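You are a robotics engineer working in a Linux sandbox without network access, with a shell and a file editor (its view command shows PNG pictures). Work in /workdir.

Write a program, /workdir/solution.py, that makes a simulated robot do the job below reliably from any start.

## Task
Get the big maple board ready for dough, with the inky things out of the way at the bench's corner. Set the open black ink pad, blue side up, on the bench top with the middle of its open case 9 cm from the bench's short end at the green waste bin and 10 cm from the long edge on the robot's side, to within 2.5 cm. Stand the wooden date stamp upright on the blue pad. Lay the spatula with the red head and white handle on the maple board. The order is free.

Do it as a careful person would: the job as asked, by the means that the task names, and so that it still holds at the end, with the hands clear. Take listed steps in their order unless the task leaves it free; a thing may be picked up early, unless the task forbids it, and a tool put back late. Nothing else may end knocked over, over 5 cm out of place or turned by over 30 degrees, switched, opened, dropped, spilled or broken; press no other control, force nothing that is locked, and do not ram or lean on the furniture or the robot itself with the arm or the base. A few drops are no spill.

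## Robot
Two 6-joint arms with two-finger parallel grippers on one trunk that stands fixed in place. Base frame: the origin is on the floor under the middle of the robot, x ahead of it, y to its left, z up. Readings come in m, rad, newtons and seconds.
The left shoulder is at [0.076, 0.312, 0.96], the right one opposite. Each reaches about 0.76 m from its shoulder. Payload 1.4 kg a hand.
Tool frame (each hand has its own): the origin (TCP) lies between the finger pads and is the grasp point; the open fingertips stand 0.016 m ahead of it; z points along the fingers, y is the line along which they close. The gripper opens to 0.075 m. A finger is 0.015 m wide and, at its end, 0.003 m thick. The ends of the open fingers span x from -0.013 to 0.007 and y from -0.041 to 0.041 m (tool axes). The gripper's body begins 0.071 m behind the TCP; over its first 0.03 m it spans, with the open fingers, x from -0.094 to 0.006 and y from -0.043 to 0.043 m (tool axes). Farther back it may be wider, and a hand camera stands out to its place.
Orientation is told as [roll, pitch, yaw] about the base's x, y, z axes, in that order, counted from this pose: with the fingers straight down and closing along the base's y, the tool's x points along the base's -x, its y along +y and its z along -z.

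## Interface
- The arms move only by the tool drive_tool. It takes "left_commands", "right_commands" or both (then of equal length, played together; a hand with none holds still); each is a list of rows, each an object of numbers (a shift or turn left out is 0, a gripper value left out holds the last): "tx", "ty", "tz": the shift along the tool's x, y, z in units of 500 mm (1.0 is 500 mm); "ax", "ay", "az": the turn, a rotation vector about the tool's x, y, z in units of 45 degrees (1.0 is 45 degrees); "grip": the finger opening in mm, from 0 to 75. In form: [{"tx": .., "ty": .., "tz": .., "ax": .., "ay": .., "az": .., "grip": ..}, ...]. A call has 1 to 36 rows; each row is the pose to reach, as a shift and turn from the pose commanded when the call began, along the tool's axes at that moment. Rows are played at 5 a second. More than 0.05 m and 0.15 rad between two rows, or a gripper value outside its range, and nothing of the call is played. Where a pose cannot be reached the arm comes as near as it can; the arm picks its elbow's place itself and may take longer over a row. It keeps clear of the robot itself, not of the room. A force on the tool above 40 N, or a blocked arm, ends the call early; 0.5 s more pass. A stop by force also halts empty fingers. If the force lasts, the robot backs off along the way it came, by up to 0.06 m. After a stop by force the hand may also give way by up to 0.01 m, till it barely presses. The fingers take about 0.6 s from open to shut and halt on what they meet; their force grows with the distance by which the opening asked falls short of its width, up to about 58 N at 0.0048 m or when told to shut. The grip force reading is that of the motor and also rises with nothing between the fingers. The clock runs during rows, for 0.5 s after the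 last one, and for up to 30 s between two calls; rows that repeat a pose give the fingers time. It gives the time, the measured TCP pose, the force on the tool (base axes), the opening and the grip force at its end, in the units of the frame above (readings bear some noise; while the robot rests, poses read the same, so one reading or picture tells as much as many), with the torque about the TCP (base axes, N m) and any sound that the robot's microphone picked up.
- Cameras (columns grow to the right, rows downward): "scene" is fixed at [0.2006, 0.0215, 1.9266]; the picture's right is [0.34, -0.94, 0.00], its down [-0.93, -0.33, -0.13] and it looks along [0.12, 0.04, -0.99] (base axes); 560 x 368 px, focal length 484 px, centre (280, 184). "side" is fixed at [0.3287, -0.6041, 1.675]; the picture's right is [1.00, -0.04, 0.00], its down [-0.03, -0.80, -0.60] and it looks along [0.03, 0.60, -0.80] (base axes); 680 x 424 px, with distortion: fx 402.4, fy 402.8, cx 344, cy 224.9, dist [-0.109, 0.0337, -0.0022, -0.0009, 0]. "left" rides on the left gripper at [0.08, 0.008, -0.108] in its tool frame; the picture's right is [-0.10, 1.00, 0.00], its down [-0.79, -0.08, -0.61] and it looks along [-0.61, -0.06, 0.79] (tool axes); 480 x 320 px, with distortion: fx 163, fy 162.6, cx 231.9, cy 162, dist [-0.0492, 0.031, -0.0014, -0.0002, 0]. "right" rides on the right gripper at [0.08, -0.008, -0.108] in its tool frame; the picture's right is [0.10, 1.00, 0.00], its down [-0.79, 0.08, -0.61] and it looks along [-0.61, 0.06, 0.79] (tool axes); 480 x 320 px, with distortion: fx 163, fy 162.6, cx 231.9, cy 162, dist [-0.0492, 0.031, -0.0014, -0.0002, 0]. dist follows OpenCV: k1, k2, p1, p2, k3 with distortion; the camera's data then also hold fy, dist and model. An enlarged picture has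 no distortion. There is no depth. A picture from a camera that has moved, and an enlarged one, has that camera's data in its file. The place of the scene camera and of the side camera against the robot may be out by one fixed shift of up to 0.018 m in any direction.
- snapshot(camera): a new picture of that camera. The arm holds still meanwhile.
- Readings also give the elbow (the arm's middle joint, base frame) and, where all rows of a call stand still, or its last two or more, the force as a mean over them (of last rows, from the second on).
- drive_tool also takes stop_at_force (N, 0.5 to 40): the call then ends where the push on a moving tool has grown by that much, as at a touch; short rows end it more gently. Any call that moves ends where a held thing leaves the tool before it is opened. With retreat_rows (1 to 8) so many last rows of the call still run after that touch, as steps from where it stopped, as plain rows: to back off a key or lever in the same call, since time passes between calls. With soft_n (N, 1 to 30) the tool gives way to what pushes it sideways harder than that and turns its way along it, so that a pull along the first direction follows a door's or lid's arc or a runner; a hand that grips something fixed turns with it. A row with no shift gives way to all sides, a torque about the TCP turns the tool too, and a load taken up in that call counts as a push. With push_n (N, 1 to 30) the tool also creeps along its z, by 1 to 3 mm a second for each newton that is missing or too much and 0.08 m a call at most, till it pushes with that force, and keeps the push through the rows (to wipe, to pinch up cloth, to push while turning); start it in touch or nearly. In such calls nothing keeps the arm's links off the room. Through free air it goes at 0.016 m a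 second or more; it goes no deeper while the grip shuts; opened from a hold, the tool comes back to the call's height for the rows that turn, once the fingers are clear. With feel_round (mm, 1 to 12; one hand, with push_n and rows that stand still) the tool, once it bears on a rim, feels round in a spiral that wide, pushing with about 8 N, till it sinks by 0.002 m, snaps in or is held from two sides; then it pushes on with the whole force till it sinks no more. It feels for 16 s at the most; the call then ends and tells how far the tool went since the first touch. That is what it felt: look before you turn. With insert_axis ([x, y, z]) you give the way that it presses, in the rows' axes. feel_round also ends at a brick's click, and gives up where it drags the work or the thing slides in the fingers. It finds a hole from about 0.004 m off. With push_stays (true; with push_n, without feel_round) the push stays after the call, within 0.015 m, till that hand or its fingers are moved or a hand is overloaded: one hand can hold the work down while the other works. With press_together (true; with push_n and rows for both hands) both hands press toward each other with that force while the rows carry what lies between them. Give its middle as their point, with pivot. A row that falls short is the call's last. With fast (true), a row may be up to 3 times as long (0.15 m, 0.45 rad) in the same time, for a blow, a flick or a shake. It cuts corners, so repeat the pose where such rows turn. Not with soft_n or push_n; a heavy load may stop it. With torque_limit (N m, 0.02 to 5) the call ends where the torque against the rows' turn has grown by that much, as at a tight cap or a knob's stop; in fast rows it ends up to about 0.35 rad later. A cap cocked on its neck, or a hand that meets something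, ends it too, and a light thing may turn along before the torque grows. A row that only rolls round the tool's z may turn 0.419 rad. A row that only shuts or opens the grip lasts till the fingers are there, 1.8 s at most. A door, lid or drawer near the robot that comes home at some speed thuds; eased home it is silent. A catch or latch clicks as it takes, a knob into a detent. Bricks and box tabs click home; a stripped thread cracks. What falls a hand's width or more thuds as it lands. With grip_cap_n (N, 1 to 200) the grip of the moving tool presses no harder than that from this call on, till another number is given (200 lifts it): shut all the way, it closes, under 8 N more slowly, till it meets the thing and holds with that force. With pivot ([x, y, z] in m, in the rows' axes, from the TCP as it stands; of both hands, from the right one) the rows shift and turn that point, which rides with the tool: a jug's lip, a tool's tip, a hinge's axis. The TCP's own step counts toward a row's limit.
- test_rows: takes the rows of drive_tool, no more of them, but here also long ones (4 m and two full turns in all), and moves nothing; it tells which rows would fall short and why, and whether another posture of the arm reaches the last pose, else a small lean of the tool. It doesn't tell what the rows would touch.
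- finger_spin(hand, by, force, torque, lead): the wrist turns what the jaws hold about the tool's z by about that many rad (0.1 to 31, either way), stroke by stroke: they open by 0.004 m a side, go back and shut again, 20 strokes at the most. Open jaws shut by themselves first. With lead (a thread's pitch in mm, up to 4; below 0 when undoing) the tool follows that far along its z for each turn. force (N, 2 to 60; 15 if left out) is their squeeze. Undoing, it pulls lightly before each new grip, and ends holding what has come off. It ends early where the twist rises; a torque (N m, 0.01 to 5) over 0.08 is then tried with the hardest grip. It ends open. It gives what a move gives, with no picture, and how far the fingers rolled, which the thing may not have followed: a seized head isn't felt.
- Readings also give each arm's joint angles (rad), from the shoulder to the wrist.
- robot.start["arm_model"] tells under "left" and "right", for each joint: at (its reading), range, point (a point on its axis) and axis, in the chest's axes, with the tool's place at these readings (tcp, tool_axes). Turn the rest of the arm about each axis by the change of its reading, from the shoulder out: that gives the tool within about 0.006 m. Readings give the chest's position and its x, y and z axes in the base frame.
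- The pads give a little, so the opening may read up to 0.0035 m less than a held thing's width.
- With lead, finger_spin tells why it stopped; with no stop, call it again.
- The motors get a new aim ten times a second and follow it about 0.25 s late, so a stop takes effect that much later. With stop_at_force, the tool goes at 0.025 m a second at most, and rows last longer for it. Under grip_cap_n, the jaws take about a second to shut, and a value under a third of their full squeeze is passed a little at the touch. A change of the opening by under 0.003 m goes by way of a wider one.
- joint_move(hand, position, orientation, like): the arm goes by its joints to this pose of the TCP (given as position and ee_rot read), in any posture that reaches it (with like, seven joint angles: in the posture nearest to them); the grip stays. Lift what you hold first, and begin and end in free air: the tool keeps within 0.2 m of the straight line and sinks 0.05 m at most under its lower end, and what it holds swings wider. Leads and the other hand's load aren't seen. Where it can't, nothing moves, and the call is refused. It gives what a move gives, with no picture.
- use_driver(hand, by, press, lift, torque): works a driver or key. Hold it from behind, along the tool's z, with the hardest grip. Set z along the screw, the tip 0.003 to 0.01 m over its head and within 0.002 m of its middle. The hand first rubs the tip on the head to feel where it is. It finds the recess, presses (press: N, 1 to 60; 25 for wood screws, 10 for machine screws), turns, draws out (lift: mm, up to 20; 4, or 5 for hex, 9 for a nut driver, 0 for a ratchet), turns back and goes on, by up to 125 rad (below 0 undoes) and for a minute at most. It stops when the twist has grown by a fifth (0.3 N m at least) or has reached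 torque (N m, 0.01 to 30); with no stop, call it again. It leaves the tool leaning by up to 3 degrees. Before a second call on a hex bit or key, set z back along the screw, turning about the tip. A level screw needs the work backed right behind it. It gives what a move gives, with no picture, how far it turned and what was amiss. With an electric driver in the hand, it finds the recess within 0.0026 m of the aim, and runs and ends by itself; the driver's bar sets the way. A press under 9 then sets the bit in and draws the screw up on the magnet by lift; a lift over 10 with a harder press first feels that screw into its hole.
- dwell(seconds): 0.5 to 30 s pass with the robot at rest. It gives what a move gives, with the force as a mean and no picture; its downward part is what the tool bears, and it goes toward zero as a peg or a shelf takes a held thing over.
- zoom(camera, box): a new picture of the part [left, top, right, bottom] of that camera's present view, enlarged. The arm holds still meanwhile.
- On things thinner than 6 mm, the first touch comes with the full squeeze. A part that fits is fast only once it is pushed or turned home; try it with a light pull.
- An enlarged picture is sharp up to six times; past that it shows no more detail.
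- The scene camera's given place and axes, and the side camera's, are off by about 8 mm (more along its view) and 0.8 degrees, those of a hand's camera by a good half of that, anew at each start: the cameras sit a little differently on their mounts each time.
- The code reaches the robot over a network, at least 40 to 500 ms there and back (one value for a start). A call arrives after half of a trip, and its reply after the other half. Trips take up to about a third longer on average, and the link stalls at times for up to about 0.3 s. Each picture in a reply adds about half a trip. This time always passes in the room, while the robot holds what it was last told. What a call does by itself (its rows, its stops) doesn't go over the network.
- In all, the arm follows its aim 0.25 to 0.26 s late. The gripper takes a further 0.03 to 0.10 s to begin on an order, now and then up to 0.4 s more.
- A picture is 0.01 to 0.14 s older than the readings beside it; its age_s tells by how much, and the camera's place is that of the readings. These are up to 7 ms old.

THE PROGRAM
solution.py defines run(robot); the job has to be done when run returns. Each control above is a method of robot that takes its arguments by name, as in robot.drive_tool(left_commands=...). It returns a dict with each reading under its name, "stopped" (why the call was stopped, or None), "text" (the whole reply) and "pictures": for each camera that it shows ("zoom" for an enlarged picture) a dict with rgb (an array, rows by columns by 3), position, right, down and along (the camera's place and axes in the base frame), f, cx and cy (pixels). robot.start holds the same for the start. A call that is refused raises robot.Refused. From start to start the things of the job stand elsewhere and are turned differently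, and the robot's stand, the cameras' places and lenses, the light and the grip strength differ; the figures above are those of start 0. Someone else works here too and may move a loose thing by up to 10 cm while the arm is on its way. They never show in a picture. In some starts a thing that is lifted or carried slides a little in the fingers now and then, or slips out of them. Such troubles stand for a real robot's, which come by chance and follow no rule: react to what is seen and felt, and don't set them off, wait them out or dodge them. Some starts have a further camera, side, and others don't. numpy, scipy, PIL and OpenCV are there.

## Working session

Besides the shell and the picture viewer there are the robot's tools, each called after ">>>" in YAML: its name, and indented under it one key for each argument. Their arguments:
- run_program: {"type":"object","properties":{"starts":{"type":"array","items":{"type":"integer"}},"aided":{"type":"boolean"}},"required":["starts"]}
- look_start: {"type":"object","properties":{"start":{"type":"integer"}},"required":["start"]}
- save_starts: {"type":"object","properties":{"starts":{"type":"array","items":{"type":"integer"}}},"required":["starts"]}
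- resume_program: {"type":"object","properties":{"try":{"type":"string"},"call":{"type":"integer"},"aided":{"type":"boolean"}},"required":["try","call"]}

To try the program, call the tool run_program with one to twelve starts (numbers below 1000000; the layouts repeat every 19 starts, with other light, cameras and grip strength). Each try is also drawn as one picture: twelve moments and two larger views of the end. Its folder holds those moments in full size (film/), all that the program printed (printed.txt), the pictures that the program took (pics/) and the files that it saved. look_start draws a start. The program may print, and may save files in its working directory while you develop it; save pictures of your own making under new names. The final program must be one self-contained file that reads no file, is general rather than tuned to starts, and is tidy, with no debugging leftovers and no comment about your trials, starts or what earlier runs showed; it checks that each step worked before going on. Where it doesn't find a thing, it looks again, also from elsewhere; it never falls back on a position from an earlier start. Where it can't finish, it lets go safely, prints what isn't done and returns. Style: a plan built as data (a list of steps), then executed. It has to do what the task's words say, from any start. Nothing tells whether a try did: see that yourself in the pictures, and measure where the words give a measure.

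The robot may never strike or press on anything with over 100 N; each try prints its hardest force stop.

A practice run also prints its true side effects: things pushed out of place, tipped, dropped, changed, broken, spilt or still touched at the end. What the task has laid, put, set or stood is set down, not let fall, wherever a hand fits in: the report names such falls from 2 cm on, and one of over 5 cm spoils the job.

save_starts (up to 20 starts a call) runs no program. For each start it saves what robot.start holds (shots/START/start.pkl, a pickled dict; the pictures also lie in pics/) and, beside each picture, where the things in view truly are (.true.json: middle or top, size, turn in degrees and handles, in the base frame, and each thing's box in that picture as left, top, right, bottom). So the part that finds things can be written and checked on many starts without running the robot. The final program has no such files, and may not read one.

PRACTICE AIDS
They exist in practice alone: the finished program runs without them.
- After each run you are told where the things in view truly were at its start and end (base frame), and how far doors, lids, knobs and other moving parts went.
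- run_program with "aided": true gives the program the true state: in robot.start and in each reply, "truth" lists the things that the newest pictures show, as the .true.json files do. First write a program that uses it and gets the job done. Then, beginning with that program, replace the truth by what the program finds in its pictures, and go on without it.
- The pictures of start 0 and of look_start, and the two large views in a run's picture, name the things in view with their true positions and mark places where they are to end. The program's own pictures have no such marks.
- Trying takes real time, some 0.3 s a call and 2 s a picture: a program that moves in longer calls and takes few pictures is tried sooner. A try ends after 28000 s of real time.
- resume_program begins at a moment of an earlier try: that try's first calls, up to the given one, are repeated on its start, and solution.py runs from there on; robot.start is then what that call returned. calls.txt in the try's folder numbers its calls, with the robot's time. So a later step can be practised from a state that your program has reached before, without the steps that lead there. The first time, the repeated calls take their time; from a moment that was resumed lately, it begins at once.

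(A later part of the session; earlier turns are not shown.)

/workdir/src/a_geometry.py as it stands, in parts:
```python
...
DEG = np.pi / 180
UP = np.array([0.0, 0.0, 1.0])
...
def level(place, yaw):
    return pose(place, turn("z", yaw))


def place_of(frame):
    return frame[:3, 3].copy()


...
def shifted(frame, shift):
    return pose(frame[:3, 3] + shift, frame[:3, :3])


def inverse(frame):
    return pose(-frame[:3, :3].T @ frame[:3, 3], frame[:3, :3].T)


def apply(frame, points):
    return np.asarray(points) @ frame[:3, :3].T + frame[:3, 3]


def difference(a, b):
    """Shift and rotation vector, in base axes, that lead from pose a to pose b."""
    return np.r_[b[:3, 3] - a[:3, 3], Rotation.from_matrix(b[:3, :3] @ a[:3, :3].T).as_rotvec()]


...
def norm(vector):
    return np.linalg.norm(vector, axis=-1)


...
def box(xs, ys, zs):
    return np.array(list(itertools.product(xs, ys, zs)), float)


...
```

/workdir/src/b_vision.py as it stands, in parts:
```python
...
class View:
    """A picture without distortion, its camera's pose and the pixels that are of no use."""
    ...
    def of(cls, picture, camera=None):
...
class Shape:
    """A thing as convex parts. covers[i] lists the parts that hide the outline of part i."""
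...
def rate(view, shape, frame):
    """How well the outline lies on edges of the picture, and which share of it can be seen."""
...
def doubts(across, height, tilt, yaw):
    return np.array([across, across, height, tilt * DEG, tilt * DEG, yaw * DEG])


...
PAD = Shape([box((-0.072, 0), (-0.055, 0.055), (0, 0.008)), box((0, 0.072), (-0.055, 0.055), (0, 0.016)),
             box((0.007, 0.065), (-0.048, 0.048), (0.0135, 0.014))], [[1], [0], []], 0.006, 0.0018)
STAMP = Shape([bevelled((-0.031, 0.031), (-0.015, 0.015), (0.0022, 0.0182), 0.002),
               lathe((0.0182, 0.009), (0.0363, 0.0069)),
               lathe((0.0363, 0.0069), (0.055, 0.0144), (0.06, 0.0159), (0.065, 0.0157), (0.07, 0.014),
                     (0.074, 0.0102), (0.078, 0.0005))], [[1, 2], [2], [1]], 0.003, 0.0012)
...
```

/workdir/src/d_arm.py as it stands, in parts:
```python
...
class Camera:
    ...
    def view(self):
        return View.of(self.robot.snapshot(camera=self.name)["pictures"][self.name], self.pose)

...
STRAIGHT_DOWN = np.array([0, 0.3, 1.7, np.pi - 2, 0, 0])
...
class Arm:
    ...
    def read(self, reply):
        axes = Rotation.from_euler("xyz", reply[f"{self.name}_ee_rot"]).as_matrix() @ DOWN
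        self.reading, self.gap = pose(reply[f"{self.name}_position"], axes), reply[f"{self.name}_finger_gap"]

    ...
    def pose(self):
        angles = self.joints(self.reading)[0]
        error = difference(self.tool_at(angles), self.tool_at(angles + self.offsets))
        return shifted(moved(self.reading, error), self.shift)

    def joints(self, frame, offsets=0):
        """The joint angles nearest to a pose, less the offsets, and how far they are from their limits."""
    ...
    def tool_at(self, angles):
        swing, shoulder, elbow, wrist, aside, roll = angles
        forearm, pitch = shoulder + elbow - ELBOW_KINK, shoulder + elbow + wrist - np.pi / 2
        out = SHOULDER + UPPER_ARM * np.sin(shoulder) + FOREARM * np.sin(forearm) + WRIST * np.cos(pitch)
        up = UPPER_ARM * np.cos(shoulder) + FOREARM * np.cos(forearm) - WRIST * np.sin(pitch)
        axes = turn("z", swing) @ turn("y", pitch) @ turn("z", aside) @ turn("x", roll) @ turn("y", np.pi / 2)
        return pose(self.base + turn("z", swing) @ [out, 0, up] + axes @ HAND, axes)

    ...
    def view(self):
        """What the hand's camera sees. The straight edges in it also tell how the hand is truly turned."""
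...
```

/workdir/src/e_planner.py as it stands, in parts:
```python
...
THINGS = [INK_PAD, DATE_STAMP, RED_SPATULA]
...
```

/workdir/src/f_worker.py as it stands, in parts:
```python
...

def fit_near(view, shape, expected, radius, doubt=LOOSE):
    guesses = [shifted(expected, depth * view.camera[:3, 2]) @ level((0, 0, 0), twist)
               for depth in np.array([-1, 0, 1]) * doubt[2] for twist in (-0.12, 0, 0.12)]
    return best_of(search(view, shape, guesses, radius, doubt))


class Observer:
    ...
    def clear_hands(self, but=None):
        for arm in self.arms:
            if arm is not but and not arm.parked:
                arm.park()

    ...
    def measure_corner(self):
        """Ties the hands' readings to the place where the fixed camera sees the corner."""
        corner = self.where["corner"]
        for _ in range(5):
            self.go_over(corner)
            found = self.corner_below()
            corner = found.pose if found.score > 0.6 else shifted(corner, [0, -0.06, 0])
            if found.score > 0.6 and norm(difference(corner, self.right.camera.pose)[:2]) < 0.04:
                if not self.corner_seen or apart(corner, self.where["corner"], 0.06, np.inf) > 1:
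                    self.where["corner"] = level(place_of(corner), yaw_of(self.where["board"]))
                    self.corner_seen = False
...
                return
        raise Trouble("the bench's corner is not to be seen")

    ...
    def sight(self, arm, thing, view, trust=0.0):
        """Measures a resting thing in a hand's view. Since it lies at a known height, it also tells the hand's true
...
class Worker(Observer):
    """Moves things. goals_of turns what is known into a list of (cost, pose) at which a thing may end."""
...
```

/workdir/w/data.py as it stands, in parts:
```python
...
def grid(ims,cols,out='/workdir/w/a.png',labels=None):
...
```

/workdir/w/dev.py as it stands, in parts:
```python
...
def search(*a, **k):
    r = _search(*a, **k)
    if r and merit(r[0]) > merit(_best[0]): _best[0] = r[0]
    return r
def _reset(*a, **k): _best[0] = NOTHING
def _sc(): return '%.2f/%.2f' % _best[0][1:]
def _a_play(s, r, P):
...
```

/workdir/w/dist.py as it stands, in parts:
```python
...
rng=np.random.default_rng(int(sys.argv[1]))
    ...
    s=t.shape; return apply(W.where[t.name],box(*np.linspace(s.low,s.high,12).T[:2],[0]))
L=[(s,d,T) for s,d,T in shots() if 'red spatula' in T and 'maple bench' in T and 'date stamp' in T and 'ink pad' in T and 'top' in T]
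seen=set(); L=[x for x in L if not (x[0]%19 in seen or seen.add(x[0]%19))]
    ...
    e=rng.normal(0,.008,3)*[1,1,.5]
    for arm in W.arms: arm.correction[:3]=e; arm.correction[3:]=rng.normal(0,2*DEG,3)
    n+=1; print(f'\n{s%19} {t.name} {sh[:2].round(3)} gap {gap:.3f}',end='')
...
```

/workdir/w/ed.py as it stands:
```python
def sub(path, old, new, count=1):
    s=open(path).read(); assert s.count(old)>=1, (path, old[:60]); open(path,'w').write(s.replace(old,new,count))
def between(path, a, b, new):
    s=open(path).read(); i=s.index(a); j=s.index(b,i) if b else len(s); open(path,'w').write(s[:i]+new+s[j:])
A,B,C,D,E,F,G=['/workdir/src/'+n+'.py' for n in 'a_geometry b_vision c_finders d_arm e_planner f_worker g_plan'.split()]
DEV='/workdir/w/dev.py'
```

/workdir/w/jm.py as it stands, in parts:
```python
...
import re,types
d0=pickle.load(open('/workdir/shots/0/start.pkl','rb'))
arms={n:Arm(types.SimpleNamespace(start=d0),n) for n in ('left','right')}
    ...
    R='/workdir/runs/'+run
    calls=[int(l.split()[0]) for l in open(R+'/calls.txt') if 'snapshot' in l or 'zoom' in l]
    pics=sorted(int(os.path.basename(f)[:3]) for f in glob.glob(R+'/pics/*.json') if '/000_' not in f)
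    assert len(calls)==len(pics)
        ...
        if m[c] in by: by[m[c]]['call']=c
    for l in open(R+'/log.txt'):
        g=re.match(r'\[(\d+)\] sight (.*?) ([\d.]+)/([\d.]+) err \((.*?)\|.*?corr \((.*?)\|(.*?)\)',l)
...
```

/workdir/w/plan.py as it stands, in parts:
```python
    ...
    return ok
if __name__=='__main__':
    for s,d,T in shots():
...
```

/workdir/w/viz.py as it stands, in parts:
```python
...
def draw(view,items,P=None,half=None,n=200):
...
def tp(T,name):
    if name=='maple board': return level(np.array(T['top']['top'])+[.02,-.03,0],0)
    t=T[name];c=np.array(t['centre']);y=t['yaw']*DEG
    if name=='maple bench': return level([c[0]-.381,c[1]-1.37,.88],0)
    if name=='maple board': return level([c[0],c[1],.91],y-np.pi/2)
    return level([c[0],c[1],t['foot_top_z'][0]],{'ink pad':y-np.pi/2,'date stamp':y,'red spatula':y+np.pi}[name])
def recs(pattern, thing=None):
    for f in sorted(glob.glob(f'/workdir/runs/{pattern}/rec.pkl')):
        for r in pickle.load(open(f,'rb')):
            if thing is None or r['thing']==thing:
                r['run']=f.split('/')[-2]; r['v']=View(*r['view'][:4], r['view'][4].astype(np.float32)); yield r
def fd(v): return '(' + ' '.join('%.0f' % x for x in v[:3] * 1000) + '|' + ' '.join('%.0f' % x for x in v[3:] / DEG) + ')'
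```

```bash
cd /workdir && python3 - <<'E'
import sys;sys.path.insert(0,'w')
from ed import *
sub(F,'''                self.right.shift[:2] += difference(corner, self.where["corner"])[:2]
                self.left.shift[:2] = self.right.shift[:2] / 2
''','''                for arm in self.arms:
                    arm.shift[:2] += difference(corner, self.where["corner"])[:2]
''')
sub('w/dist.py','arm.correction[:3]=e; arm.correction[3:]=rng.normal(0,2*DEG,3)','arm.offsets[3:]=rng.normal(0,1,3)*np.array([3,1.3,2.2])*DEG; arm.shift=e+difference(arm.tool_at(STRAIGHT_DOWN+arm.offsets),arm.tool_at(STRAIGHT_DOWN))[:3]')
E
cat > w/replay.py <<'E'
from viz import *
import re,types,sys
d0=pickle.load(open('/workdir/shots/0/start.pkl','rb'))
TH={t.name:t for t in THINGS}
def replay(R):
    calls=[int(l.split()[0]) for l in open(R+'/calls.txt') if 'snapshot' in l or 'zoom' in l]
    pics=sorted(f for f in glob.glob(R+'/pics/*.json') if '/000_' not in f)
    rec={}
    for r in pickle.load(open(R+'/rec.pkl','rb')):
        if r['kind']=='sight': rec[r['n']]=r
    log=open(R+'/log.txt').read()
    e=np.array(re.search(r'spot ink pad \w+ \S+ err \((.*?)\|',log)[1].split(),float)/1000
    rob=types.SimpleNamespace(start=d0);W=Worker(rob)
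    for a in W.arms:
        a.shift=e.copy();p=json.load(open(R+f'/pics/000_{a.name}.json'))
        a.mount[:3,3]=np.array(re.findall(r'fingers %s \w+ \S+ \[(.*?)\]'%a.name,log)[-1].split(),float)/1000
    for c,f in zip(calls,pics):
        name=f.split('_')[-1][:-5]
        if name not in('left','right'): continue
        a=getattr(W,name);p=json.load(open(f));p['rgb']=np.array(Image.open(f[:-4]+'png').convert('RGB'))
        cam=View.of(p).camera;u,_,w=np.linalg.svd(cam[:3,:3]);cam[:3,:3]=u@w
        m0=a.mount.copy();m0[:3,3]=[.08,.008*a.side,-.108];u,_,w=np.linalg.svd(m0[:3,:3]);m0[:3,:3]=u@w
        a.reading=cam@inverse(m0)
        g=[(int(n),float(x)) for n,x in re.findall(r'\[(\d+)\]\s+play %s .* gap (\S+)'%name[0],log) if int(n)<c];a.gap=g[-1][1]
        rob.snapshot=lambda camera:dict(pictures={camera:p})
        v=a.view()
        if c in rec:
            r=rec[c];T=r['truth'];th=TH[r['thing']]
            v=View(v.rgb,v.camera,v.focal,v.centre,r['view'][4].astype(np.float32))
            W.where={k:shifted(tp(T,n),e) for k,n in (('corner','maple bench'),('ink pad','ink pad'),('date stamp','date stamp'),('spatula','red spatula')) if n in T}
            W.where['board']=shifted(W.where['corner'],[.216,.449,.03]);true=W.where[th.name]
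            W.where[th.name]=r['expected']
            first=a.reading[2,3]>1.02
            try: W.sight(a,th,v,.03*first);ok=True
            except Trouble: ok=False
            yield dict(run=R.split('/')[-1],n=c,ok=ok,thing=th,arm=a,view=v,err=difference(true,W.where[th.name]),shift=a.shift-e,pose=v.camera@inverse(a.pose@a.mount)@W.where[th.name],exp=r['expected'],true=true)
if __name__=='__main__':
    Z=[]
    for R in sorted(glob.glob('/workdir/runs/'+sys.argv[1])):
        for o in replay(R):
            s=rate(o['view'],o['thing'].shape,o['pose'])
            if o['ok']: Z.append(np.r_[o['err'][:3],o['shift']]*1000)
            if len(sys.argv)>2 or not o['ok'] or abs(o['err'][:3]).max()>.014 or abs(o['shift'][2])>.01: print(o['run'],o['n'],o['arm'].name,o['thing'].name,o['ok'],'%.2f/%.2f'%s[1:],fd(o['err']),(o['shift']*1000).round(),(o['arm'].offsets[3:]/DEG).round(1),flush=True)
    Z=np.array(Z);print(len(Z),Z.mean(0).round(1),Z.std(0).round(1))
E
export OMP_NUM_THREADS=1 OPENBLAS_NUM_THREADS=1; (python3 w/replay.py '016*' > w/r1.txt 2>&1 &) ; time python3 w/replay.py '015*'; sleep 5; cat w/r1.txt
```

```text
015_start11 61 right ink pad True 0.94/1.00 (1 -1 18|18 1 0) [ 2. -5.  3.] [ 1.9 -0.2  1.1]
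015_start11 63 right ink pad True 0.87/0.88 (1 1 20|20 -1 -2) [ 1. -4.  4.] [ 1.9 -0.2  0.9]
015_start11 65 right ink pad True 0.80/0.87 (7 5 22|21 -3 -4) [ 1. -5.  7.] [ 1.7 -0.1  0.8]
015_start11 71 right ink pad True 0.71/0.86 (143 89 30|0 0 68) [ 0. -5. 16.] [ 1.7 -0.1  1. ]
015_start11 74 right ink pad True 0.95/1.00 (1 -1 18|19 1 1) [-1. -7.  2.] [1.6 0.1 1. ]
015_start11 76 right ink pad True 0.67/0.90 (94 37 21|13 -10 84) [-1. -7. 24.] [ 1.5 -0.2  1.3]
015_start11 79 right ink pad True 0.94/1.00 (-1 -14 18|19 0 0) [ -3. -20.   2.] [ 1.6 -0.2  1.1]
015_start11 82 right ink pad True 0.68/0.88 (86 23 21|13 -10 84) [ -3. -21.  22.] [ 1.6 -0.   1.3]
015_start11 85 right ink pad True 0.94/1.00 (-3 -15 18|18 0 0) [ -3. -21.   0.] [1.6 0.  1.2]
015_start11 87 right ink pad True 0.68/0.88 (89 25 21|13 -10 85) [ -3. -20.  23.] [ 1.6 -0.1  1.1]
015_start11 90 right ink pad True 0.94/1.00 (-1 -14 18|19 0 0) [ -3. -20.   2.] [ 1.5 -0.1  0.9]
015_start11 93 right ink pad True 0.68/0.86 (90 29 21|13 -10 84) [ -3. -21.  21.] [1.6 0.1 1. ]
015_start11 96 right ink pad True 0.94/1.00 (-1 -18 18|19 0 1) [ -3. -24.   2.] [ 1.5 -0.1  1. ]
015_start11 99 right ink pad True 0.70/0.87 (91 22 20|12 -11 85) [ -3. -24.  21.] [ 1.6 -0.1  1.2]
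015_start11 105 right ink pad True 0.94/1.00 (1 -1 18|18 1 0) [-2. -7.  1.] [ 1.5 -0.1  1.1]
015_start11 107 right ink pad True 0.69/0.91 (92 38 22|14 -11 85) [-2. -7. 24.] [ 1.5 -0.1  1.3]
015_start11 110 right ink pad True 0.94/1.00 (-0 -1 18|19 1 0) [-2. -7.  1.] [ 1.5 -0.2  1.2]
015_start11 112 right ink pad False 0.09/0.76 (2 -69 0|-0 -0 0) [-2. -7.  1.] [1.5 0.1 1.2]
015_start11 115 right ink pad True 0.94/1.00 (0 -1 18|19 0 1) [-3. -7.  1.] [1.4 0.1 1.1]
015_start11 117 right ink pad False 0.09/0.75 (2 -69 0|-0 -0 0) [-2. -7.  1.] [1.5 0.1 1.2]
015_start11 120 right ink pad True 0.94/1.00 (-1 -0 19|19 0 1) [-1. -7.  2.] [ 1.7 -0.1  1.2]
015_start11 122 right ink pad False 0.10/0.75 (2 -69 -0|0 0 0) [-1. -7.  2.] [ 1.6 -0.   1.2]
015_start11 125 right ink pad True 0.94/1.00 (-2 -1 18|19 -0 1) [-2. -7.  1.] [ 1.5 -0.   1.3]
015_start11 128 right ink pad True 0.68/0.87 (90 38 22|14 -11 84) [-2. -7. 22.] [ 1.4 -0.   1.3]
015_start11 131 right ink pad True 0.94/1.00 (-0 -1 18|19 0 0) [-2. -7.  2.] [ 1.5 -0.   1.2]
015_start11 133 right ink pad True 0.69/0.89 (91 38 22|14 -11 85) [-2. -7. 25.] [ 1.6 -0.1  1.3]
015_start11 136 right ink pad True 0.94/1.00 (3 -0 18|19 -0 -1) [-2. -7.  2.] [ 1.5 -0.2  1.3]
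015_start11 138 right ink pad False 0.10/0.79 (3 -67 -0|-0 0 -0) [-2. -7.  2.] [ 1.5 -0.1  1.3]
015_start11 144 right ink pad True 0.94/1.00 (1 -1 18|19 0 0) [-2. -6.  2.] [ 1.5 -0.2  0.9]
015_start11 146 right ink pad True 0.95/0.66 (-8 -4 22|21 -2 -1) [-2. -6.  3.] [1.6 0.  1.1]
015_start11 149 right ink pad True 0.94/1.00 (-2 -0 18|19 0 1) [-2. -6.  2.] [ 1.7 -0.   1.1]
015_start11 152 right ink pad True 0.69/0.88 (90 38 21|13 -10 84) [-2. -6. 22.] [ 1.6 -0.1  1.1]
015_start11 155 right ink pad True 0.94/1.00 (1 0 19|20 1 1) [-1. -6.  4.] [ 1.8 -0.1  1.1]
015_start11 158 right ink pad False 0.10/0.76 (-2 -63 0|-0 0 -2) [-2. -6.  4.] [ 1.6 -0.1  1.2]
015_start11 161 right ink pad True 0.94/1.00 (-0 -1 19|19 1 0) [-2. -6.  2.] [ 1.6 -0.1  1.2]
015_start11 163 right ink pad False 0.10/0.80 (-3 -64 0|-0 0 -1) [-2. -7.  2.] [1.5 0.  1.2]
015_start11 166 right ink pad True 0.94/1.00 (-1 1 19|20 0 1) [-3. -7.  2.] [1.5 0.  1.2]
015_start11 169 right ink pad False 0.18/0.73 (-3 -64 -0|0 0 -1) [-3. -6.  2.] [ 1.5 -0.   1.2]
015_start11 172 right ink pad True 0.94/1.00 (-1 -0 18|19 0 1) [-3. -7.  1.] [1.4 0.  1.3]
015_start11 175 right ink pad False 0.18/0.74 (-2 -62 -0|-0 -0 -1) [-3. -6.  0.] [ 1.5 -0.1  1.2]
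015_start11 178 right ink pad True 0.94/1.00 (0 -1 18|19 0 0) [-2. -6.  2.] [ 1.7 -0.2  1.1]
015_start11 181 right ink pad True 0.69/0.89 (89 32 24|15 -13 88) [-2. -6. 30.] [ 1.7 -0.2  1.2]
015_start11 187 right ink pad True 0.94/1.00 (1 -1 18|19 0 0) [-2. -6.  3.] [ 1.6 -0.2  1. ]
015_start11 190 right ink pad True 0.94/1.00 (-2 -3 18|18 0 1) [-2. -6.  1.] [ 1.6 -0.1  1. ]
015_start11 193 right ink pad True 0.69/0.85 (76 22 24|16 -11 89) [-2. -7. 22.] [ 1.5 -0.1  1.2]
015_start11 196 right ink pad True 0.95/1.00 (-4 -19 19|19 1 1) [ -6. -24.   3.] [ 1.7 -0.1  0.9]
015_start11 199 right ink pad True 0.92/0.83 (-6 -19 16|17 0 0) [ -6. -24.  -3.] [ 1.7 -0.1  1.2]
015_start11 202 right ink pad True 0.93/1.00 (-7 -18 18|18 1 1) [ -7. -24.  -0.] [ 1.6 -0.   1.2]
015_start11 205 right ink pad True 0.67/0.86 (82 17 20|13 -9 84) [ -7. -24.  20.] [ 1.6 -0.2  1.4]
015_start11 208 right ink pad True 0.94/1.00 (-5 -18 18|18 1 0) [ -6. -23.   1.] [ 1.7 -0.2  1. ]
015_start11 211 right ink pad False 0.18/0.93 (-4 -47 -0|-0 0 -3) [ -6. -24.   1.] [ 1.6 -0.1  1.2]
015_start11 214 right ink pad True 0.94/1.00 (-4 -20 17|17 1 0) [ -5. -25.  -1.] [ 1.7 -0.2  1.2]
015_start11 216 right ink pad True 0.92/0.90 (-1 -18 19|19 -0 -0) [ -6. -25.   1.] [ 1.5 -0.   1.2]
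015_start11 219 right ink pad True 0.94/1.00 (-4 -48 18|18 1 1) [ -4. -54.   1.] [ 1.6 -0.1  1.1]
015_start11 222 right ink pad True 0.66/0.83 (91 -18 0|0 0 68) [ -5. -54. -18.] [ 1.5 -0.   1.2]
015_start11 225 right ink pad False 0.28/1.00 (-4 -21 0|0 0 -3) [ -4. -54. -19.] [ 1.6 -0.   1.1]
015_start11 231 right date stamp True 0.81/0.75 (-6 -50 0|-0 -0 -180) [ -3. -54.  -5.] [ 1.8 -0.1  0.8]
015_start11 236 right date stamp True 0.80/0.74 (-4 -48 0|-0 -0 -180) [ -3. -54.  -4.] [ 1.8 -0.1  0.7]
015_start11 241 right date stamp True 0.82/0.77 (-6 -50 0|-0 -0 -179) [ -3. -54.  -4.] [ 2.  -0.1  0.6]
015_start11 246 right date stamp True 0.76/0.68 (-4 -50 0|-0 -0 -178) [ -3. -53.  -4.] [ 2.  -0.1  0.5]
015_start11 251 right date stamp True 0.78/0.67 (-6 -50 0|-0 -0 -179) [ -3. -54.  -4.] [2.  0.1 0.5]
015_start11 256 right date stamp True 0.78/0.73 (-5 -50 0|-0 -0 -179) [ -3. -54.  -4.] [2.  0.1 0.5]
015_start2 23 right ink pad True 0.92/0.86 (15 1 0|0 0 -0) [13. -5.  2.] [1.1 0.9 0.9]
015_start2 52 right ink pad True 0.95/0.86 (14 1 0|0 0 0) [12. -7.  1.] [1.  1.5 1. ]
015_start8 55 left date stamp True 0.84/0.41 (-0 -0 0|-0 -0 -179) [-22.   4.  12.] [-5.6 -0.7 -3.1]
015_start8 60 left date stamp False 0.30/0.28 (-1 0 0|-0 -0 179) [-33.   5.  12.] [-8.2 -1.  -3.3]
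015_start8 65 left date stamp False 0.31/0.29 (-1 0 -0|-0 -0 179) [-33.   6.  12.] [-8.1 -1.3 -3.5]
015_start8 70 left date stamp False 0.22/0.28 (-1 0 0|-0 -0 180) [-33.   6.  12.] [-8.2 -1.1 -3.6]
015_start8 75 left date stamp False 0.26/0.26 (-1 0 -0|-0 -0 180) [-34.   5.  12.] [-8.3 -0.7 -3.7]
015_start8 85 left spatula True 0.87/0.76 (2 -0 0|0 0 0) [-34.  13.  11.] [-8.5 -0.4 -4.1]
015_start8 89 left spatula False 0.29/0.76 (-28 -64 0|0 -0 -3) [-33.  14.   6.] [-8.3 -0.7 -4.1]
015_start8 92 left spatula False 0.47/0.76 (10 -55 0|-0 0 -11) [-34.  13.   6.] [-8.5 -0.6 -4.1]
015_start8 99 left spatula True 0.92/0.73 (7 18 0|0 0 2) [-36.  12.  14.] [-8.9 -0.3 -3.8]
015_start8 101 left spatula True 0.92/0.78 (6 12 0|0 0 1) [-36.  12.  11.] [-8.9 -0.2 -3.8]
015_start8 107 left spatula True 0.89/0.71 (6 19 0|0 0 1) [-35.  12.  12.] [-8.9 -0.3 -3.7]
015_start8 113 left spatula True 0.89/0.71 (7 19 0|0 0 1) [-36.  13.  13.] [-9.  -0.6 -3.5]
015_start8 119 left spatula True 0.88/0.71 (7 19 0|0 0 1) [-36.  13.  12.] [-8.9 -0.7 -3.2]
015_start8 125 left spatula True 0.87/0.71 (7 19 0|0 0 1) [-35.  13.  13.] [-8.8 -0.6 -3.3]
015_start8 184 left spatula True 0.92/0.82 (16 -1 0|0 0 0) [-35.  12.  -3.] [-8.4 -0.9 -4. ]
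260 [ 4.8 -0.6  3.4 -3.7 -3.8  1.8] [21.5 13.   7.4 13.  12.   6.5]
016_start14 142 left date stamp True 0.90/0.86 (-25 2 0|0 0 180) [-11.   5.  -6.] [ 4.4 -1.1  1.5]
016_start14 148 left spatula True 0.89/0.92 (-28 4 0|0 0 -0) [-13.   5.  -8.] [ 3.8 -0.9  1.1]
016_start14 151 left spatula True 0.88/0.90 (-29 -1 0|0 0 0) [-13.   6.  -2.] [ 3.9 -1.2  0.9]
016_start14 157 left spatula True 0.88/0.83 (-29 -3 0|0 0 1) [-13.   6.  -1.] [ 3.9 -1.3  0.9]
016_start14 185 left spatula True 0.90/0.57 (-31 -3 0|0 0 -1) [-14.   7.   3.] [ 3.7 -1.7  1.1]
016_start57 127 left spatula True 0.78/0.59 (-0 -17 0|0 0 -0) [ 0. -6. 14.] [0.2 2.4 4.7]
016_start8 61 left date stamp True 0.79/0.76 (-1 0 0|-0 -0 -180) [-12.   4.  28.] [-7.  -1.1 -3.5]
016_start8 63 left date stamp False 0.06/1.00 (-46 36 0|0 0 173) [-13.   3.  28.] [-7.4 -0.8 -4. ]
016_start8 68 left date stamp True 0.77/1.00 (-6 2 0|-0 -0 -175) [-13.   3.  47.] [-7.4 -0.8 -3.9]
016_start8 70 left date stamp True 0.79/0.83 (30 -12 0|0 0 142) [-15.   3.   6.] [-7.7 -0.7 -3.9]
016_start8 73 left date stamp True 0.79/1.00 (22 -8 0|-0 -0 -180) [-16.   2.   2.] [-7.9 -0.4 -3.9]
229 [-0.3 -0.6  0.  -2.6 -1.4  0.2] [ 6.1  4.1  0.  13.8  7.3  5.4]
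real	1m55.951s
user	1m51.047s
sys	0m3.273s
```

```bash
cd /workdir && cat > w/t.py <<'E'
from replay import *
ims=[];L=[]
for R,ns in (('016_start8',(61,68)),('015_start11',(71,76,112)),('016_start57',(127,))):
    for o in replay('/workdir/runs/'+R):
        if o['n'] in ns:
            sh=o['thing'].shape
            if sh is STAMP:
                P=apply(o['pose'],sh.middle);ims.append(np.hstack([draw(o['view'],[(sh,o['pose'])],P,.06,240),draw(o['view'],[(sh,o['true'])],P,.06,240)]))
                f=fit_near(o['view'],sh,o['true'],.02,doubts(.01,.004,1.5,10));print(o['n'],f[1:],fd(difference(o['true'],f.pose)),fd(difference(o['true'],o['pose'])))
            else: ims.append(draw(o['view'],[(sh,o['pose'])]))
            L.append(R+' %d'%o['n'])
        if o['n']>=max(ns): break
grid(ims,3,labels=L)
E
python3 w/t.py
```

```text
61 (0.32000119673776933, 1.0) (14 1 6|0 -0 -8) (-19 2 -24|0 -0 -180)
68 (0.7395642589223793, 1.0) (-11 7 -13|-0 0 4) (-6 2 -19|-0 0 -175)
```

View /workdir/w/a.png

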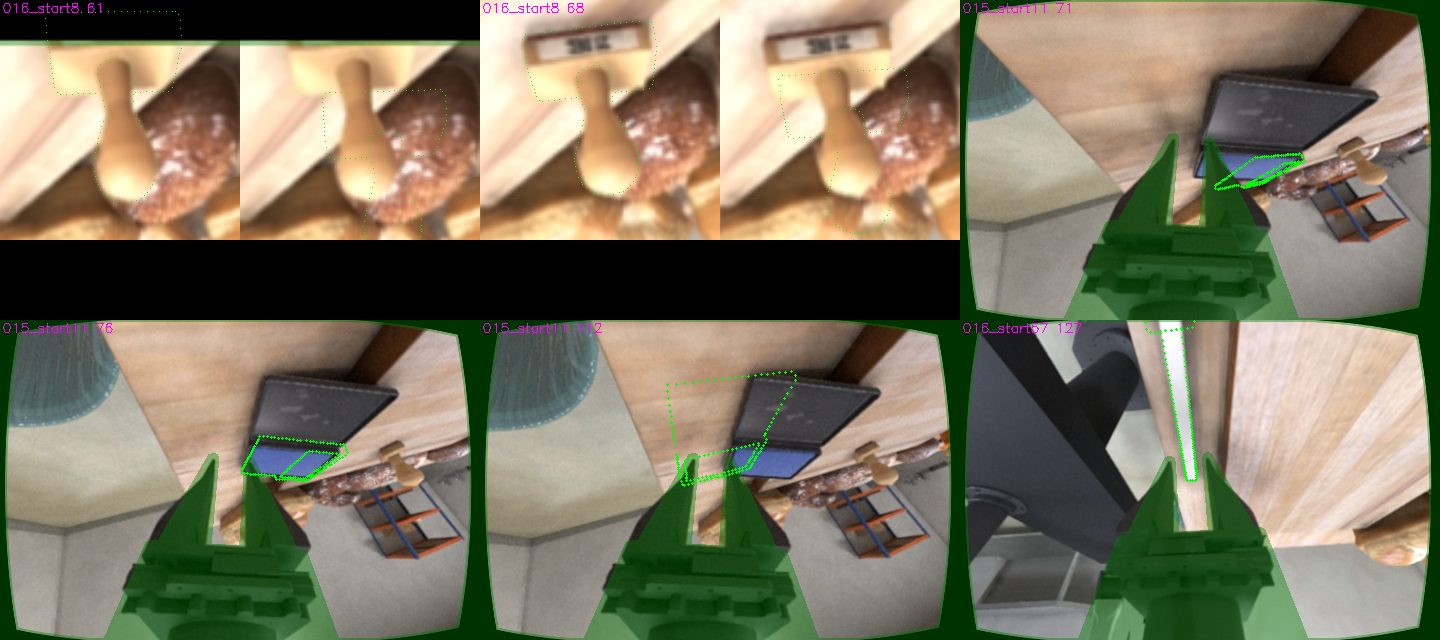

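```bash
cd /workdir && cat > w/t.py <<'E'
from replay import *
import replay as RP
ims=[];L=[]
Worker.sight=lambda *a:None
for R,ns in (('016_start8',(61,63,68,70,73,76)),):
    for o in replay('/workdir/runs/'+R):
        if o['n'] in ns:
            e=place_of(o['true'])-[.693,.151,.91]
            B=Shape([box((-.144,.144),(-.265,.265),(-.001,0))],[[]],.01,.003)
            ims.append(draw(o['view'],[(STAMP,o['true']),(PAD,level(e+[.489,-.155,.88],0)),(B,level(e+[.604,.199,.91],0))]))
            L.append(R+' %d'%o['n']);print(o['n'],o['view'].eye-e,o['arm'].offsets/DEG)
        if o['n']>=max(ns): break
grid(ims,3,labels=L)
E
python3 w/t.py; grep -h age_s runs/016_start8/pics/0{76,78,85,87}_left.json | tr -d '\n' | sed 's/.*"age_s"/age/' ; sed -n 58,72p runs/016_start8/calls.txt | tr '\n' ';'
```

```text
61 [0.5161 0.3147 1.0702] [ 0.      0.      0.     -6.963  -1.078  -3.5324]
63 [0.5307 0.3914 1.0181] [ 0.      0.      0.     -7.3745 -0.7709 -3.9806]
68 [0.5242 0.3033 1.032 ] [ 0.      0.      0.     -7.408  -0.7831 -3.8928]
70 [0.5482 0.2893 0.9349] [ 0.      0.      0.     -7.6805 -0.6891 -3.9435]
73 [0.4739 0.1516 1.0423] [ 0.      0.      0.     -7.9156 -0.4251 -3.9387]
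76 [0.4823 0.237  1.0732] [ 0.      0.      0.     -8.2998 -0.5162 -3.8293]
age: 0.086}58 107.0 s snapshot;59 110.6 s zoom;60 117.6 s drive_tool;61 117.8 s snapshot;62 120.9 s drive_tool;63 121.3 s snapshot;64 128.4 s drive_tool;65 128.7 s snapshot;66 131.8 s zoom;67 138.5 s drive_tool;68 138.7 s snapshot;69 142.5 s drive_tool;70 142.7 s snapshot;71 146.0 s drive_tool;72 148.5 s drive_tool;
```

View /workdir/w/a.png

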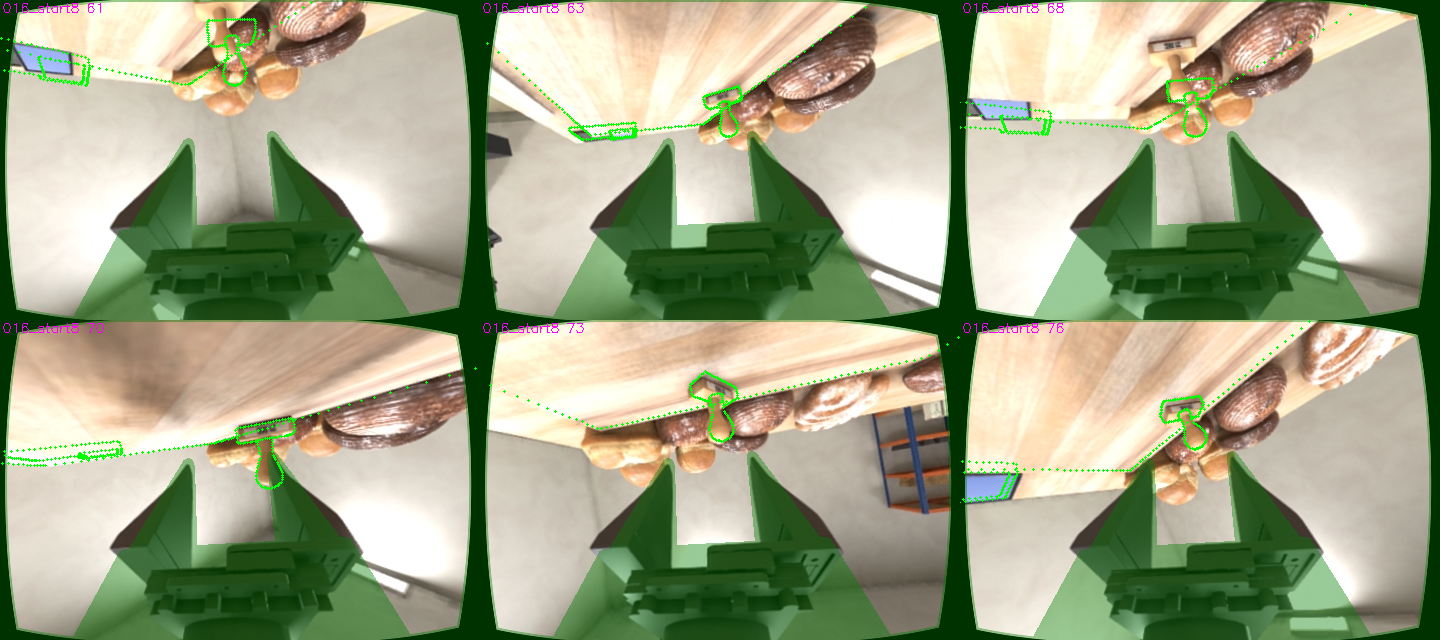

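```bash
cd /workdir && cat > w/t.py <<'E'
from replay import *
ims=[];L=[]
Worker.sight=lambda *a:None
for R,ns in (('016_start8',(61,68)),):
    for o in replay('/workdir/runs/'+R):
        if o['n'] in ns:
            e=place_of(o['true'])-[.693,.151,.91];a=o['arm'];v=o['view'];print(o['n'],a.reading[:3,3],a.joints(a.reading))
            B=Shape([box((-.144,.144),(-.265,.265),(-.001,0))],[[]],.01,.003)
            keep=a.offsets.copy()
            for lab,d,sh in (('pitch',[0,0,0,-4 if o['n']==61 else -7,0,0],0),('elbow',[0,0,-3 if o['n']==61 else -4,0,0,0],0),('up',[0]*6,.03 if o['n']==61 else .05)):
                a.offsets=keep+np.array(d)*DEG
                v2=View(v.rgb,shifted(a.pose@a.mount,sh*UP),v.focal,v.centre,v.blind)
                ims.append(draw(v2,[(STAMP,o['true']),(PAD,level(e+[.489,-.155,.88],0)),(B,level(e+[.604,.199,.91],0))])[:200]);L.append(lab)
            a.offsets=keep
        if o['n']>=max(ns): break
grid(ims,3,labels=L)
E
python3 w/t.py; grep -h age_s runs/016_start8/pics/0{76,85}_left.json | tr -d '\n'
```

```text
61 [0.6159 0.2178 1.0575] (array([-0.0152,  0.7058,  0.7622,  0.9065, -0.5844,  0.5137]), np.float64(0.061413685609392976))
68 [0.6241 0.211  1.0002] (array([-0.0725,  0.8155,  0.7222,  0.9483, -0.4319,  0.5736]), np.float64(0.04603609062714442))
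{"position": [0.5253, 0.3174, 1.0583], "right": [0.7363, 0.6728, 0.0723], "down": [-0.0625, -0.0388, 0.9973], "along": [0.6738, -0.7389, 0.0134], "f": 163.0, "cx": 231.9, "cy": 162.0, "fy": 162.6, "dist": [-0.0492, 0.031, -0.0014, -0.0002, 0], "model": "radial", "age_s": 0.091}{"position": [0.5341, 0.3085, 1.023], "right": [0.7416, 0.6602, 0.1186], "down": [0.0128, -0.1907, 0.9815], "along": [0.6706, -0.7265, -0.15], "f": 163.0, "cx": 231.9, "cy": 162.0, "fy": 162.6, "dist": [-0.0492, 0.031, -0.0014, -0.0002, 0], "model": "radial", "age_s": 0.106}
```

View /workdir/w/a.png

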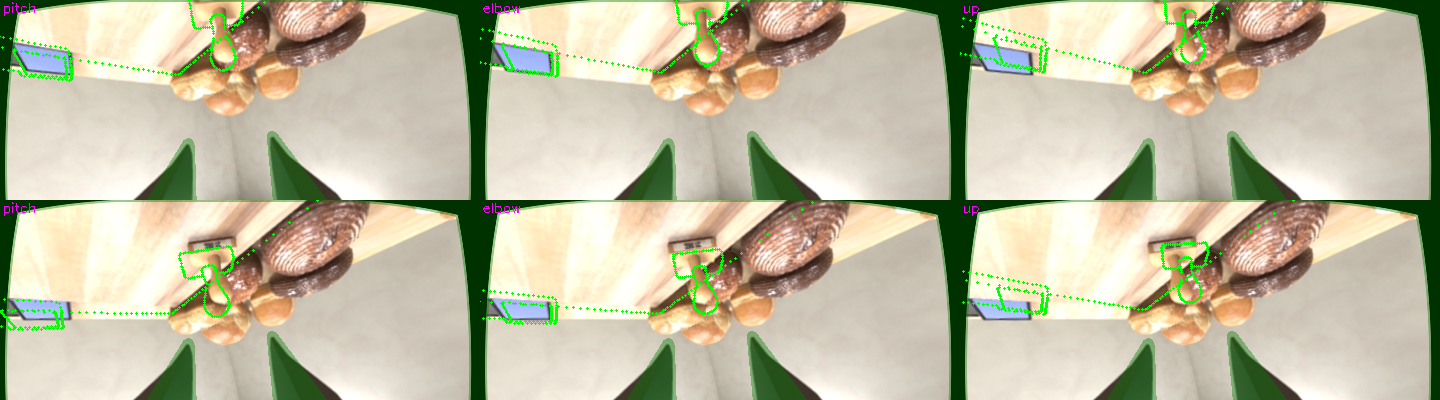

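```bash
cd /workdir && cat > w/t.py <<'E'
from jm import *
rows=[]
for k in keys:
    if k[0]<'016': continue
    log=open('/workdir/runs/'+k[0]+'/log.txt').read()
    P=[(int(n),int(r),np.array(x.split(),float)) for n,r,x in re.findall(r'\[(\d+)\]\s+play %s (\d+) \[(.*?)\]'%k[1][0],log)]
    L=[o for o in O if (o['run'],o['arm'])==k and 'call' in o];S=[o for o in L if 'p' in o]
    for o in L:
        n,r,p=[x for x in P if x[0]<o['call']][-1]
        if o['call']-n>1: continue
        d=(o['R'][:3,3]-p)*1000;rows.append(norm(d))
        nx=[s for s in S if s['call']>o['call']]
        if norm(d)>1.8 or (k[0],o['call']) in (('016_start13',58),('016_start15',86),('016_start18',59)): print(k,o['call'],r,d.round(1),o['q'][2].round(2),((o['p']-nx[0]['p'])*1000).round() if 'p' in o and nx else '')
print(len(rows),np.percentile(rows,[50,75,90,97,100]))
E
python3 w/t.py
```

```text
('016_start11', 'left') 78 8 [-1.4  1.2 -0.4] 1.27 [ 0.  0. -1.]
('016_start11', 'left') 126 2 [-1.4  0.8 -0.8] 1.11 
('016_start13', 'right') 19 22 [-1.9 -0.1 -0.8] 1.23 [-4. -3.  0.]
('016_start13', 'right') 24 2 [-2.1  0.7 -0. ] 1.29 [ 1. -5. -2.]
('016_start13', 'right') 32 2 [-2.   0.9 -0.3] 1.26 
('016_start13', 'right') 34 21 [-2.2  0.5 -0.3] 1.63 
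('016_start13', 'right') 58 27 [-1.2 -0.1 -0.7] 0.76 [-2. -5. -1.]
('016_start13', 'right') 61 2 [-1.1  0.2 -1.7] 1.02 [-2.  1.  0.]
('016_start13', 'right') 68 2 [-1.5  0.6 -1.2] 1.07 [  7.  -8. -10.]
('016_start14', 'right') 65 12 [-1.4  1.2 -0.9] 1.86 [ 1.  1. -3.]
('016_start14', 'right') 82 3 [-1.6  1.3 -0.1] 1.79 
('016_start14', 'right') 100 9 [-1.7  1.2 -0.6] 1.94 [-7. -4. 11.]
('016_start15', 'right') 19 27 [-1.9  0.8 -0.7] 1.22 [ 1. -4. -4.]
('016_start15', 'right') 21 8 [-1.9  0.5 -0.5] 1.25 [-2.  0.  2.]
('016_start15', 'right') 24 4 [-1.7  0.6 -1.6] 1.41 [-2.  2. -2.]
('016_start15', 'right') 26 8 [-1.5  1.  -0.4] 1.49 [-1.  0.  0.]
('016_start15', 'right') 29 2 [-1.5  1.  -1.2] 1.52 [ 4. -1. -1.]
('016_start15', 'right') 45 23 [-1.7  1.  -1. ] 1.42 [-4.  1.  1.]
('016_start15', 'right') 47 9 [-1.4  1.3 -0.7] 1.48 [-1. -1.  0.]
('016_start15', 'right') 50 2 [-2.   1.5 -0.6] 1.5 [ 0. -3. -1.]
('016_start15', 'right') 64 4 [-1.9  1.4 -1.4] 1.96 
('016_start15', 'right') 77 9 [-1.7  1.2 -1.4] 1.96 [-1.  2. -5.]
('016_start15', 'right') 79 14 [-1.9  0.6  0.1] 1.44 [ 0. -3. 12.]
('016_start15', 'right') 86 28 [-1.8  0.7 -1. ] 0.81 [-4.  4.  0.]
('016_start15', 'right') 89 2 [-1.1  0.9 -1.5] 0.98 [1. 7. 1.]
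('016_start15', 'right') 99 4 [-1.6  1.1 -1.5] 0.81 
('016_start15', 'right') 101 36 [-1.   1.7 -0.9] 1.64 [ 1. -2.  0.]
('016_start15', 'right') 105 2 [-1.2  1.4 -1. ] 1.68 [ 6. -2. -3.]
('016_start15', 'right') 120 10 [-1.2  1.6 -0.8] 1.68 
('016_start16', 'right') 24 3 [-0.2  0.2 -2.1] 1.04 [-1. -8. -3.]
('016_start17', 'right') 53 9 [-0.9  1.8 -0.7] 2.18 [-6.  3. -7.]
('016_start17', 'right') 70 2 [-0.6  1.8 -0.8] 1.19 [-3.  1. -2.]
('016_start17', 'right') 74 2 [-0.2  1.5 -1.4] 1.11 
('016_start17', 'right') 76 19 [-0.1  1.9 -1. ] 1.86 [-1.  0. -1.]
('016_start17', 'right') 92 9 [ 0.1  1.7 -1.1] 1.94 
('016_start18', 'right') 59 27 [0.3 0.1 0.3] 0.79 [ 1. -1. -2.]
('016_start43', 'right') 29 2 [-0.2 -1.3 -1.3] 1.12 [ 0.  1. -6.]
('016_start43', 'right') 90 3 [-0.4 -1.5 -1. ] 1.67 
('016_start47', 'right') 19 23 [-1.8  0.6  0.3] 1.3 [-2. -2.  0.]
('016_start47', 'right') 26 9 [-1.9  0.3 -0.5] 1.57 [-1.  0.  1.]
('016_start47', 'right') 67 2 [-1.7  0.5 -0.8] 1.11 [0. 0. 0.]
('016_start47', 'right') 88 9 [-1.7 -0.3 -0.8] 2.18 
('016_start57', 'right') 106 2 [ 0.9 -1.6 -1.1] 1.53 [ 1. -3. -1.]
('016_start7', 'left') 142 31 [-1.4  0.9 -1. ] 1.4 [-3.  2.  4.]
('016_start7', 'left') 144 12 [-1.6  1.  -0.4] 1.69 [0. 0. 1.]
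('016_start7', 'left') 161 21 [-1.9  0.3 -0.8] 0.7 
('016_start7', 'right') 12 7 [-0.3 -1.8 -0.3] 0.9 
('016_start7', 'right') 19 23 [-0.6 -1.3 -1.3] 1.3 [-2. -4. -1.]
('016_start7', 'right') 21 10 [-0.6 -1.6 -0.7] 1.13 [1. 5. 4.]
('016_start7', 'right') 26 10 [-0.2 -1.5 -1. ] 1.13 [-2. -1.  1.]
('016_start7', 'right') 30 2 [-1.1 -1.6 -1.3] 1.13 [ 2. -3. -3.]
('016_start7', 'right') 41 22 [-0.9 -1.  -1.3] 1.71 
('016_start7', 'right') 66 28 [ 0.2 -1.7 -0.8] 0.77 [4. 4. 0.]
('016_start7', 'right') 72 2 [ 0.7 -1.9 -1.4] 0.78 [0. 0. 1.]
('016_start7', 'right') 76 3 [ 0.2 -1.4 -1.3] 0.87 [ 0. -3. -4.]
('016_start7', 'right') 82 17 [ 0.5 -1.8 -1.4] 1.87 
('016_start7', 'right') 96 2 [-0.3 -1.8 -0.7] 2.01 
('016_start7', 'right') 99 9 [ 0.2 -1.7 -1. ] 2.08 [5. 2. 1.]
('016_start7', 'right') 105 25 [-0.2 -1.4 -1.1] 1.3 [ 4. -2. -3.]
('016_start7', 'right') 122 3 [-0.  -1.8 -0.8] 1.37 [ 6.  0. -3.]
('016_start7', 'right') 133 2 [-0.5 -1.7 -1.1] 1.53 
('016_start8', 'left') 68 26 [ 3.7 -0.9  2.8] 0.72 [ 62. -15.  38.]
('016_start8', 'left') 76 6 [-0.6 -1.  -1.6] 0.71 [  8.  -2. -15.]
('016_start8', 'left') 79 2 [-0.6 -1.7 -0.7] 1.14 [ 0.  0. -1.]
('016_start8', 'left') 81 3 [-0.4 -1.7 -1.2] 1.14 [ 0. -3.  0.]
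('016_start8', 'left') 88 2 [-0.9 -1.1 -1.2] 0.94 [-4.  7.  2.]
('016_start8', 'left') 95 17 [-0.7 -1.  -1.4] 1.47 
('016_start8', 'left') 107 2 [-0.1 -1.4 -1.2] 1.51 
('016_start8', 'right') 23 10 [-1.1  1.5 -1.2] 0.96 [-1.  0.  1.]
('016_start8', 'right') 121 6 [-1.   1.3 -1.5] 1.08 [-7.  1. -1.]
('016_start8', 'right') 125 2 [-1.   1.3 -0.7] 0.98 
375 [1.252  1.6482 2.0271 2.2092 4.7449]
```

```bash
cd /workdir && cat > solution.py <<'E'
import numpy as np, cv2
def run(robot):
    d=robot.start;print(d['left_position'],d['left_joint angles']);ims=[]
    for k in range(8):
        d=robot.snapshot(camera='left');p=d['pictures']['left']
        print(d.get('t'),d.get('left_position'),d.get('left_joint angles'),p['position'],p['along'],p['age_s']);ims.append(p['rgb'][:160,:360])
        if k>4: d=robot.dwell(seconds=1);print(d['left_position'],d['left_joint angles'])
    cv2.imwrite('m.png',np.vstack([np.hstack(ims[:4]),np.hstack(ims[4:])])[...,::-1])
E
```

```text
(no output)
```

>>> resume_program:
  try: "016_start8"
  call: 67
  aided: true

```text
start 8: the program ran to its end; ended at 146 s after 11 calls; force stops 0; side effects: none; picture: runs/017_start8/film.png
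truly, at the start (base frame, m): ink pad middle [0.531, 0.027, 0.918], turned 90.0 degrees; maple bench middle [0.769, 1.12, 0.44], turned 90.0 degrees; date stamp middle [0.693, 0.151, 0.949], turned -142.0 degrees; ink pad top [0.567, 0.027, 0.924], turned 90.0 degrees; red spatula middle [0.42, 0.147, 0.884], turned -90.0 degrees; maple board top [0.584, 0.229, 0.91], turned 90.0 degrees; maple board middle [0.604, 0.199, 0.895], turned 90.0 degrees; proofing basket middle [0.613, 0.6, 0.913], turned 80.0 degrees; proofing basket middle [0.613, 0.6, 0.932], turned 80.0 degrees; proofing basket middle [0.613, 0.6, 0.952], turned 80.0 degrees; proofing basket middle [0.613, 0.601, 0.971], turned 80.0 degrees
truly, at the end (base frame, m): ink pad middle [0.489, -0.155, 0.888], turned 91.0 degrees; maple bench middle [0.769, 1.12, 0.44], turned 90.0 degrees; date stamp middle [0.693, 0.151, 0.949], turned -142.0 degrees; ink pad top [0.525, -0.154, 0.894], turned 91.0 degrees; red spatula middle [0.42, 0.147, 0.884], turned -90.0 degrees; maple board top [0.584, 0.229, 0.91], turned 90.0 degrees; maple board middle [0.604, 0.199, 0.895], turned 90.0 degrees; ringed sourdough loaf middle [0.823, 0.235, 0.908]; small sourdough loaf middle [0.811, 0.083, 0.907]; floured rye loaf middle [0.85, 0.385, 0.905]; leaf-scored sourdough loaf middle [0.917, 0.192, 0.927]; small white loaf middle [0.792, -0.048, 0.924]; proofing basket middle [0.613, 0.601, 0.971], turned 80.0 degrees; proofing basket middle [0.613, 0.6, 0.952], turned 80.0 degrees; proofing basket middle [0.613, 0.6, 0.932], turned 80.0 degrees; proofing basket middle [0.613, 0.6, 0.913], turned 80.0 degrees
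[0.6202, 0.2122, 0.9985] [0.07, 0.815, 0.0, 0.723, 0.967, 1.138, -0.572]
None None None [0.534  0.3085 1.0229] [ 0.6705 -0.7266 -0.15  ] 0.106
None None None [0.5353 0.3085 1.0228] [ 0.6717 -0.7264 -0.1456] 0.078
None None None [0.5351 0.3085 1.0224] [ 0.6715 -0.7264 -0.1467] 0.087
None None None [0.5342 0.3084 1.0211] [ 0.6704 -0.7264 -0.1514] 0.08
None None None [0.534  0.3084 1.0207] [ 0.6702 -0.7264 -0.1523] 0.109
None None None [0.534  0.3084 1.0207] [ 0.6702 -0.7264 -0.1524] 0.105
[0.6243, 0.2122, 0.9985] [0.07, 0.815, 0.0, 0.73, 0.944, 1.138, -0.572]
None None None [0.534  0.3085 1.0206] [ 0.6702 -0.7263 -0.1527] 0.086
[0.6242, 0.2123, 0.9984] [0.07, 0.815, 0.0, 0.73, 0.944, 1.138, -0.572]
None None None [0.5339 0.3087 1.0202] [ 0.6704 -0.7261 -0.1527] 0.098
[0.6242, 0.2123, 0.9982] [0.07, 0.815, 0.0, 0.731, 0.944, 1.138, -0.574]
```

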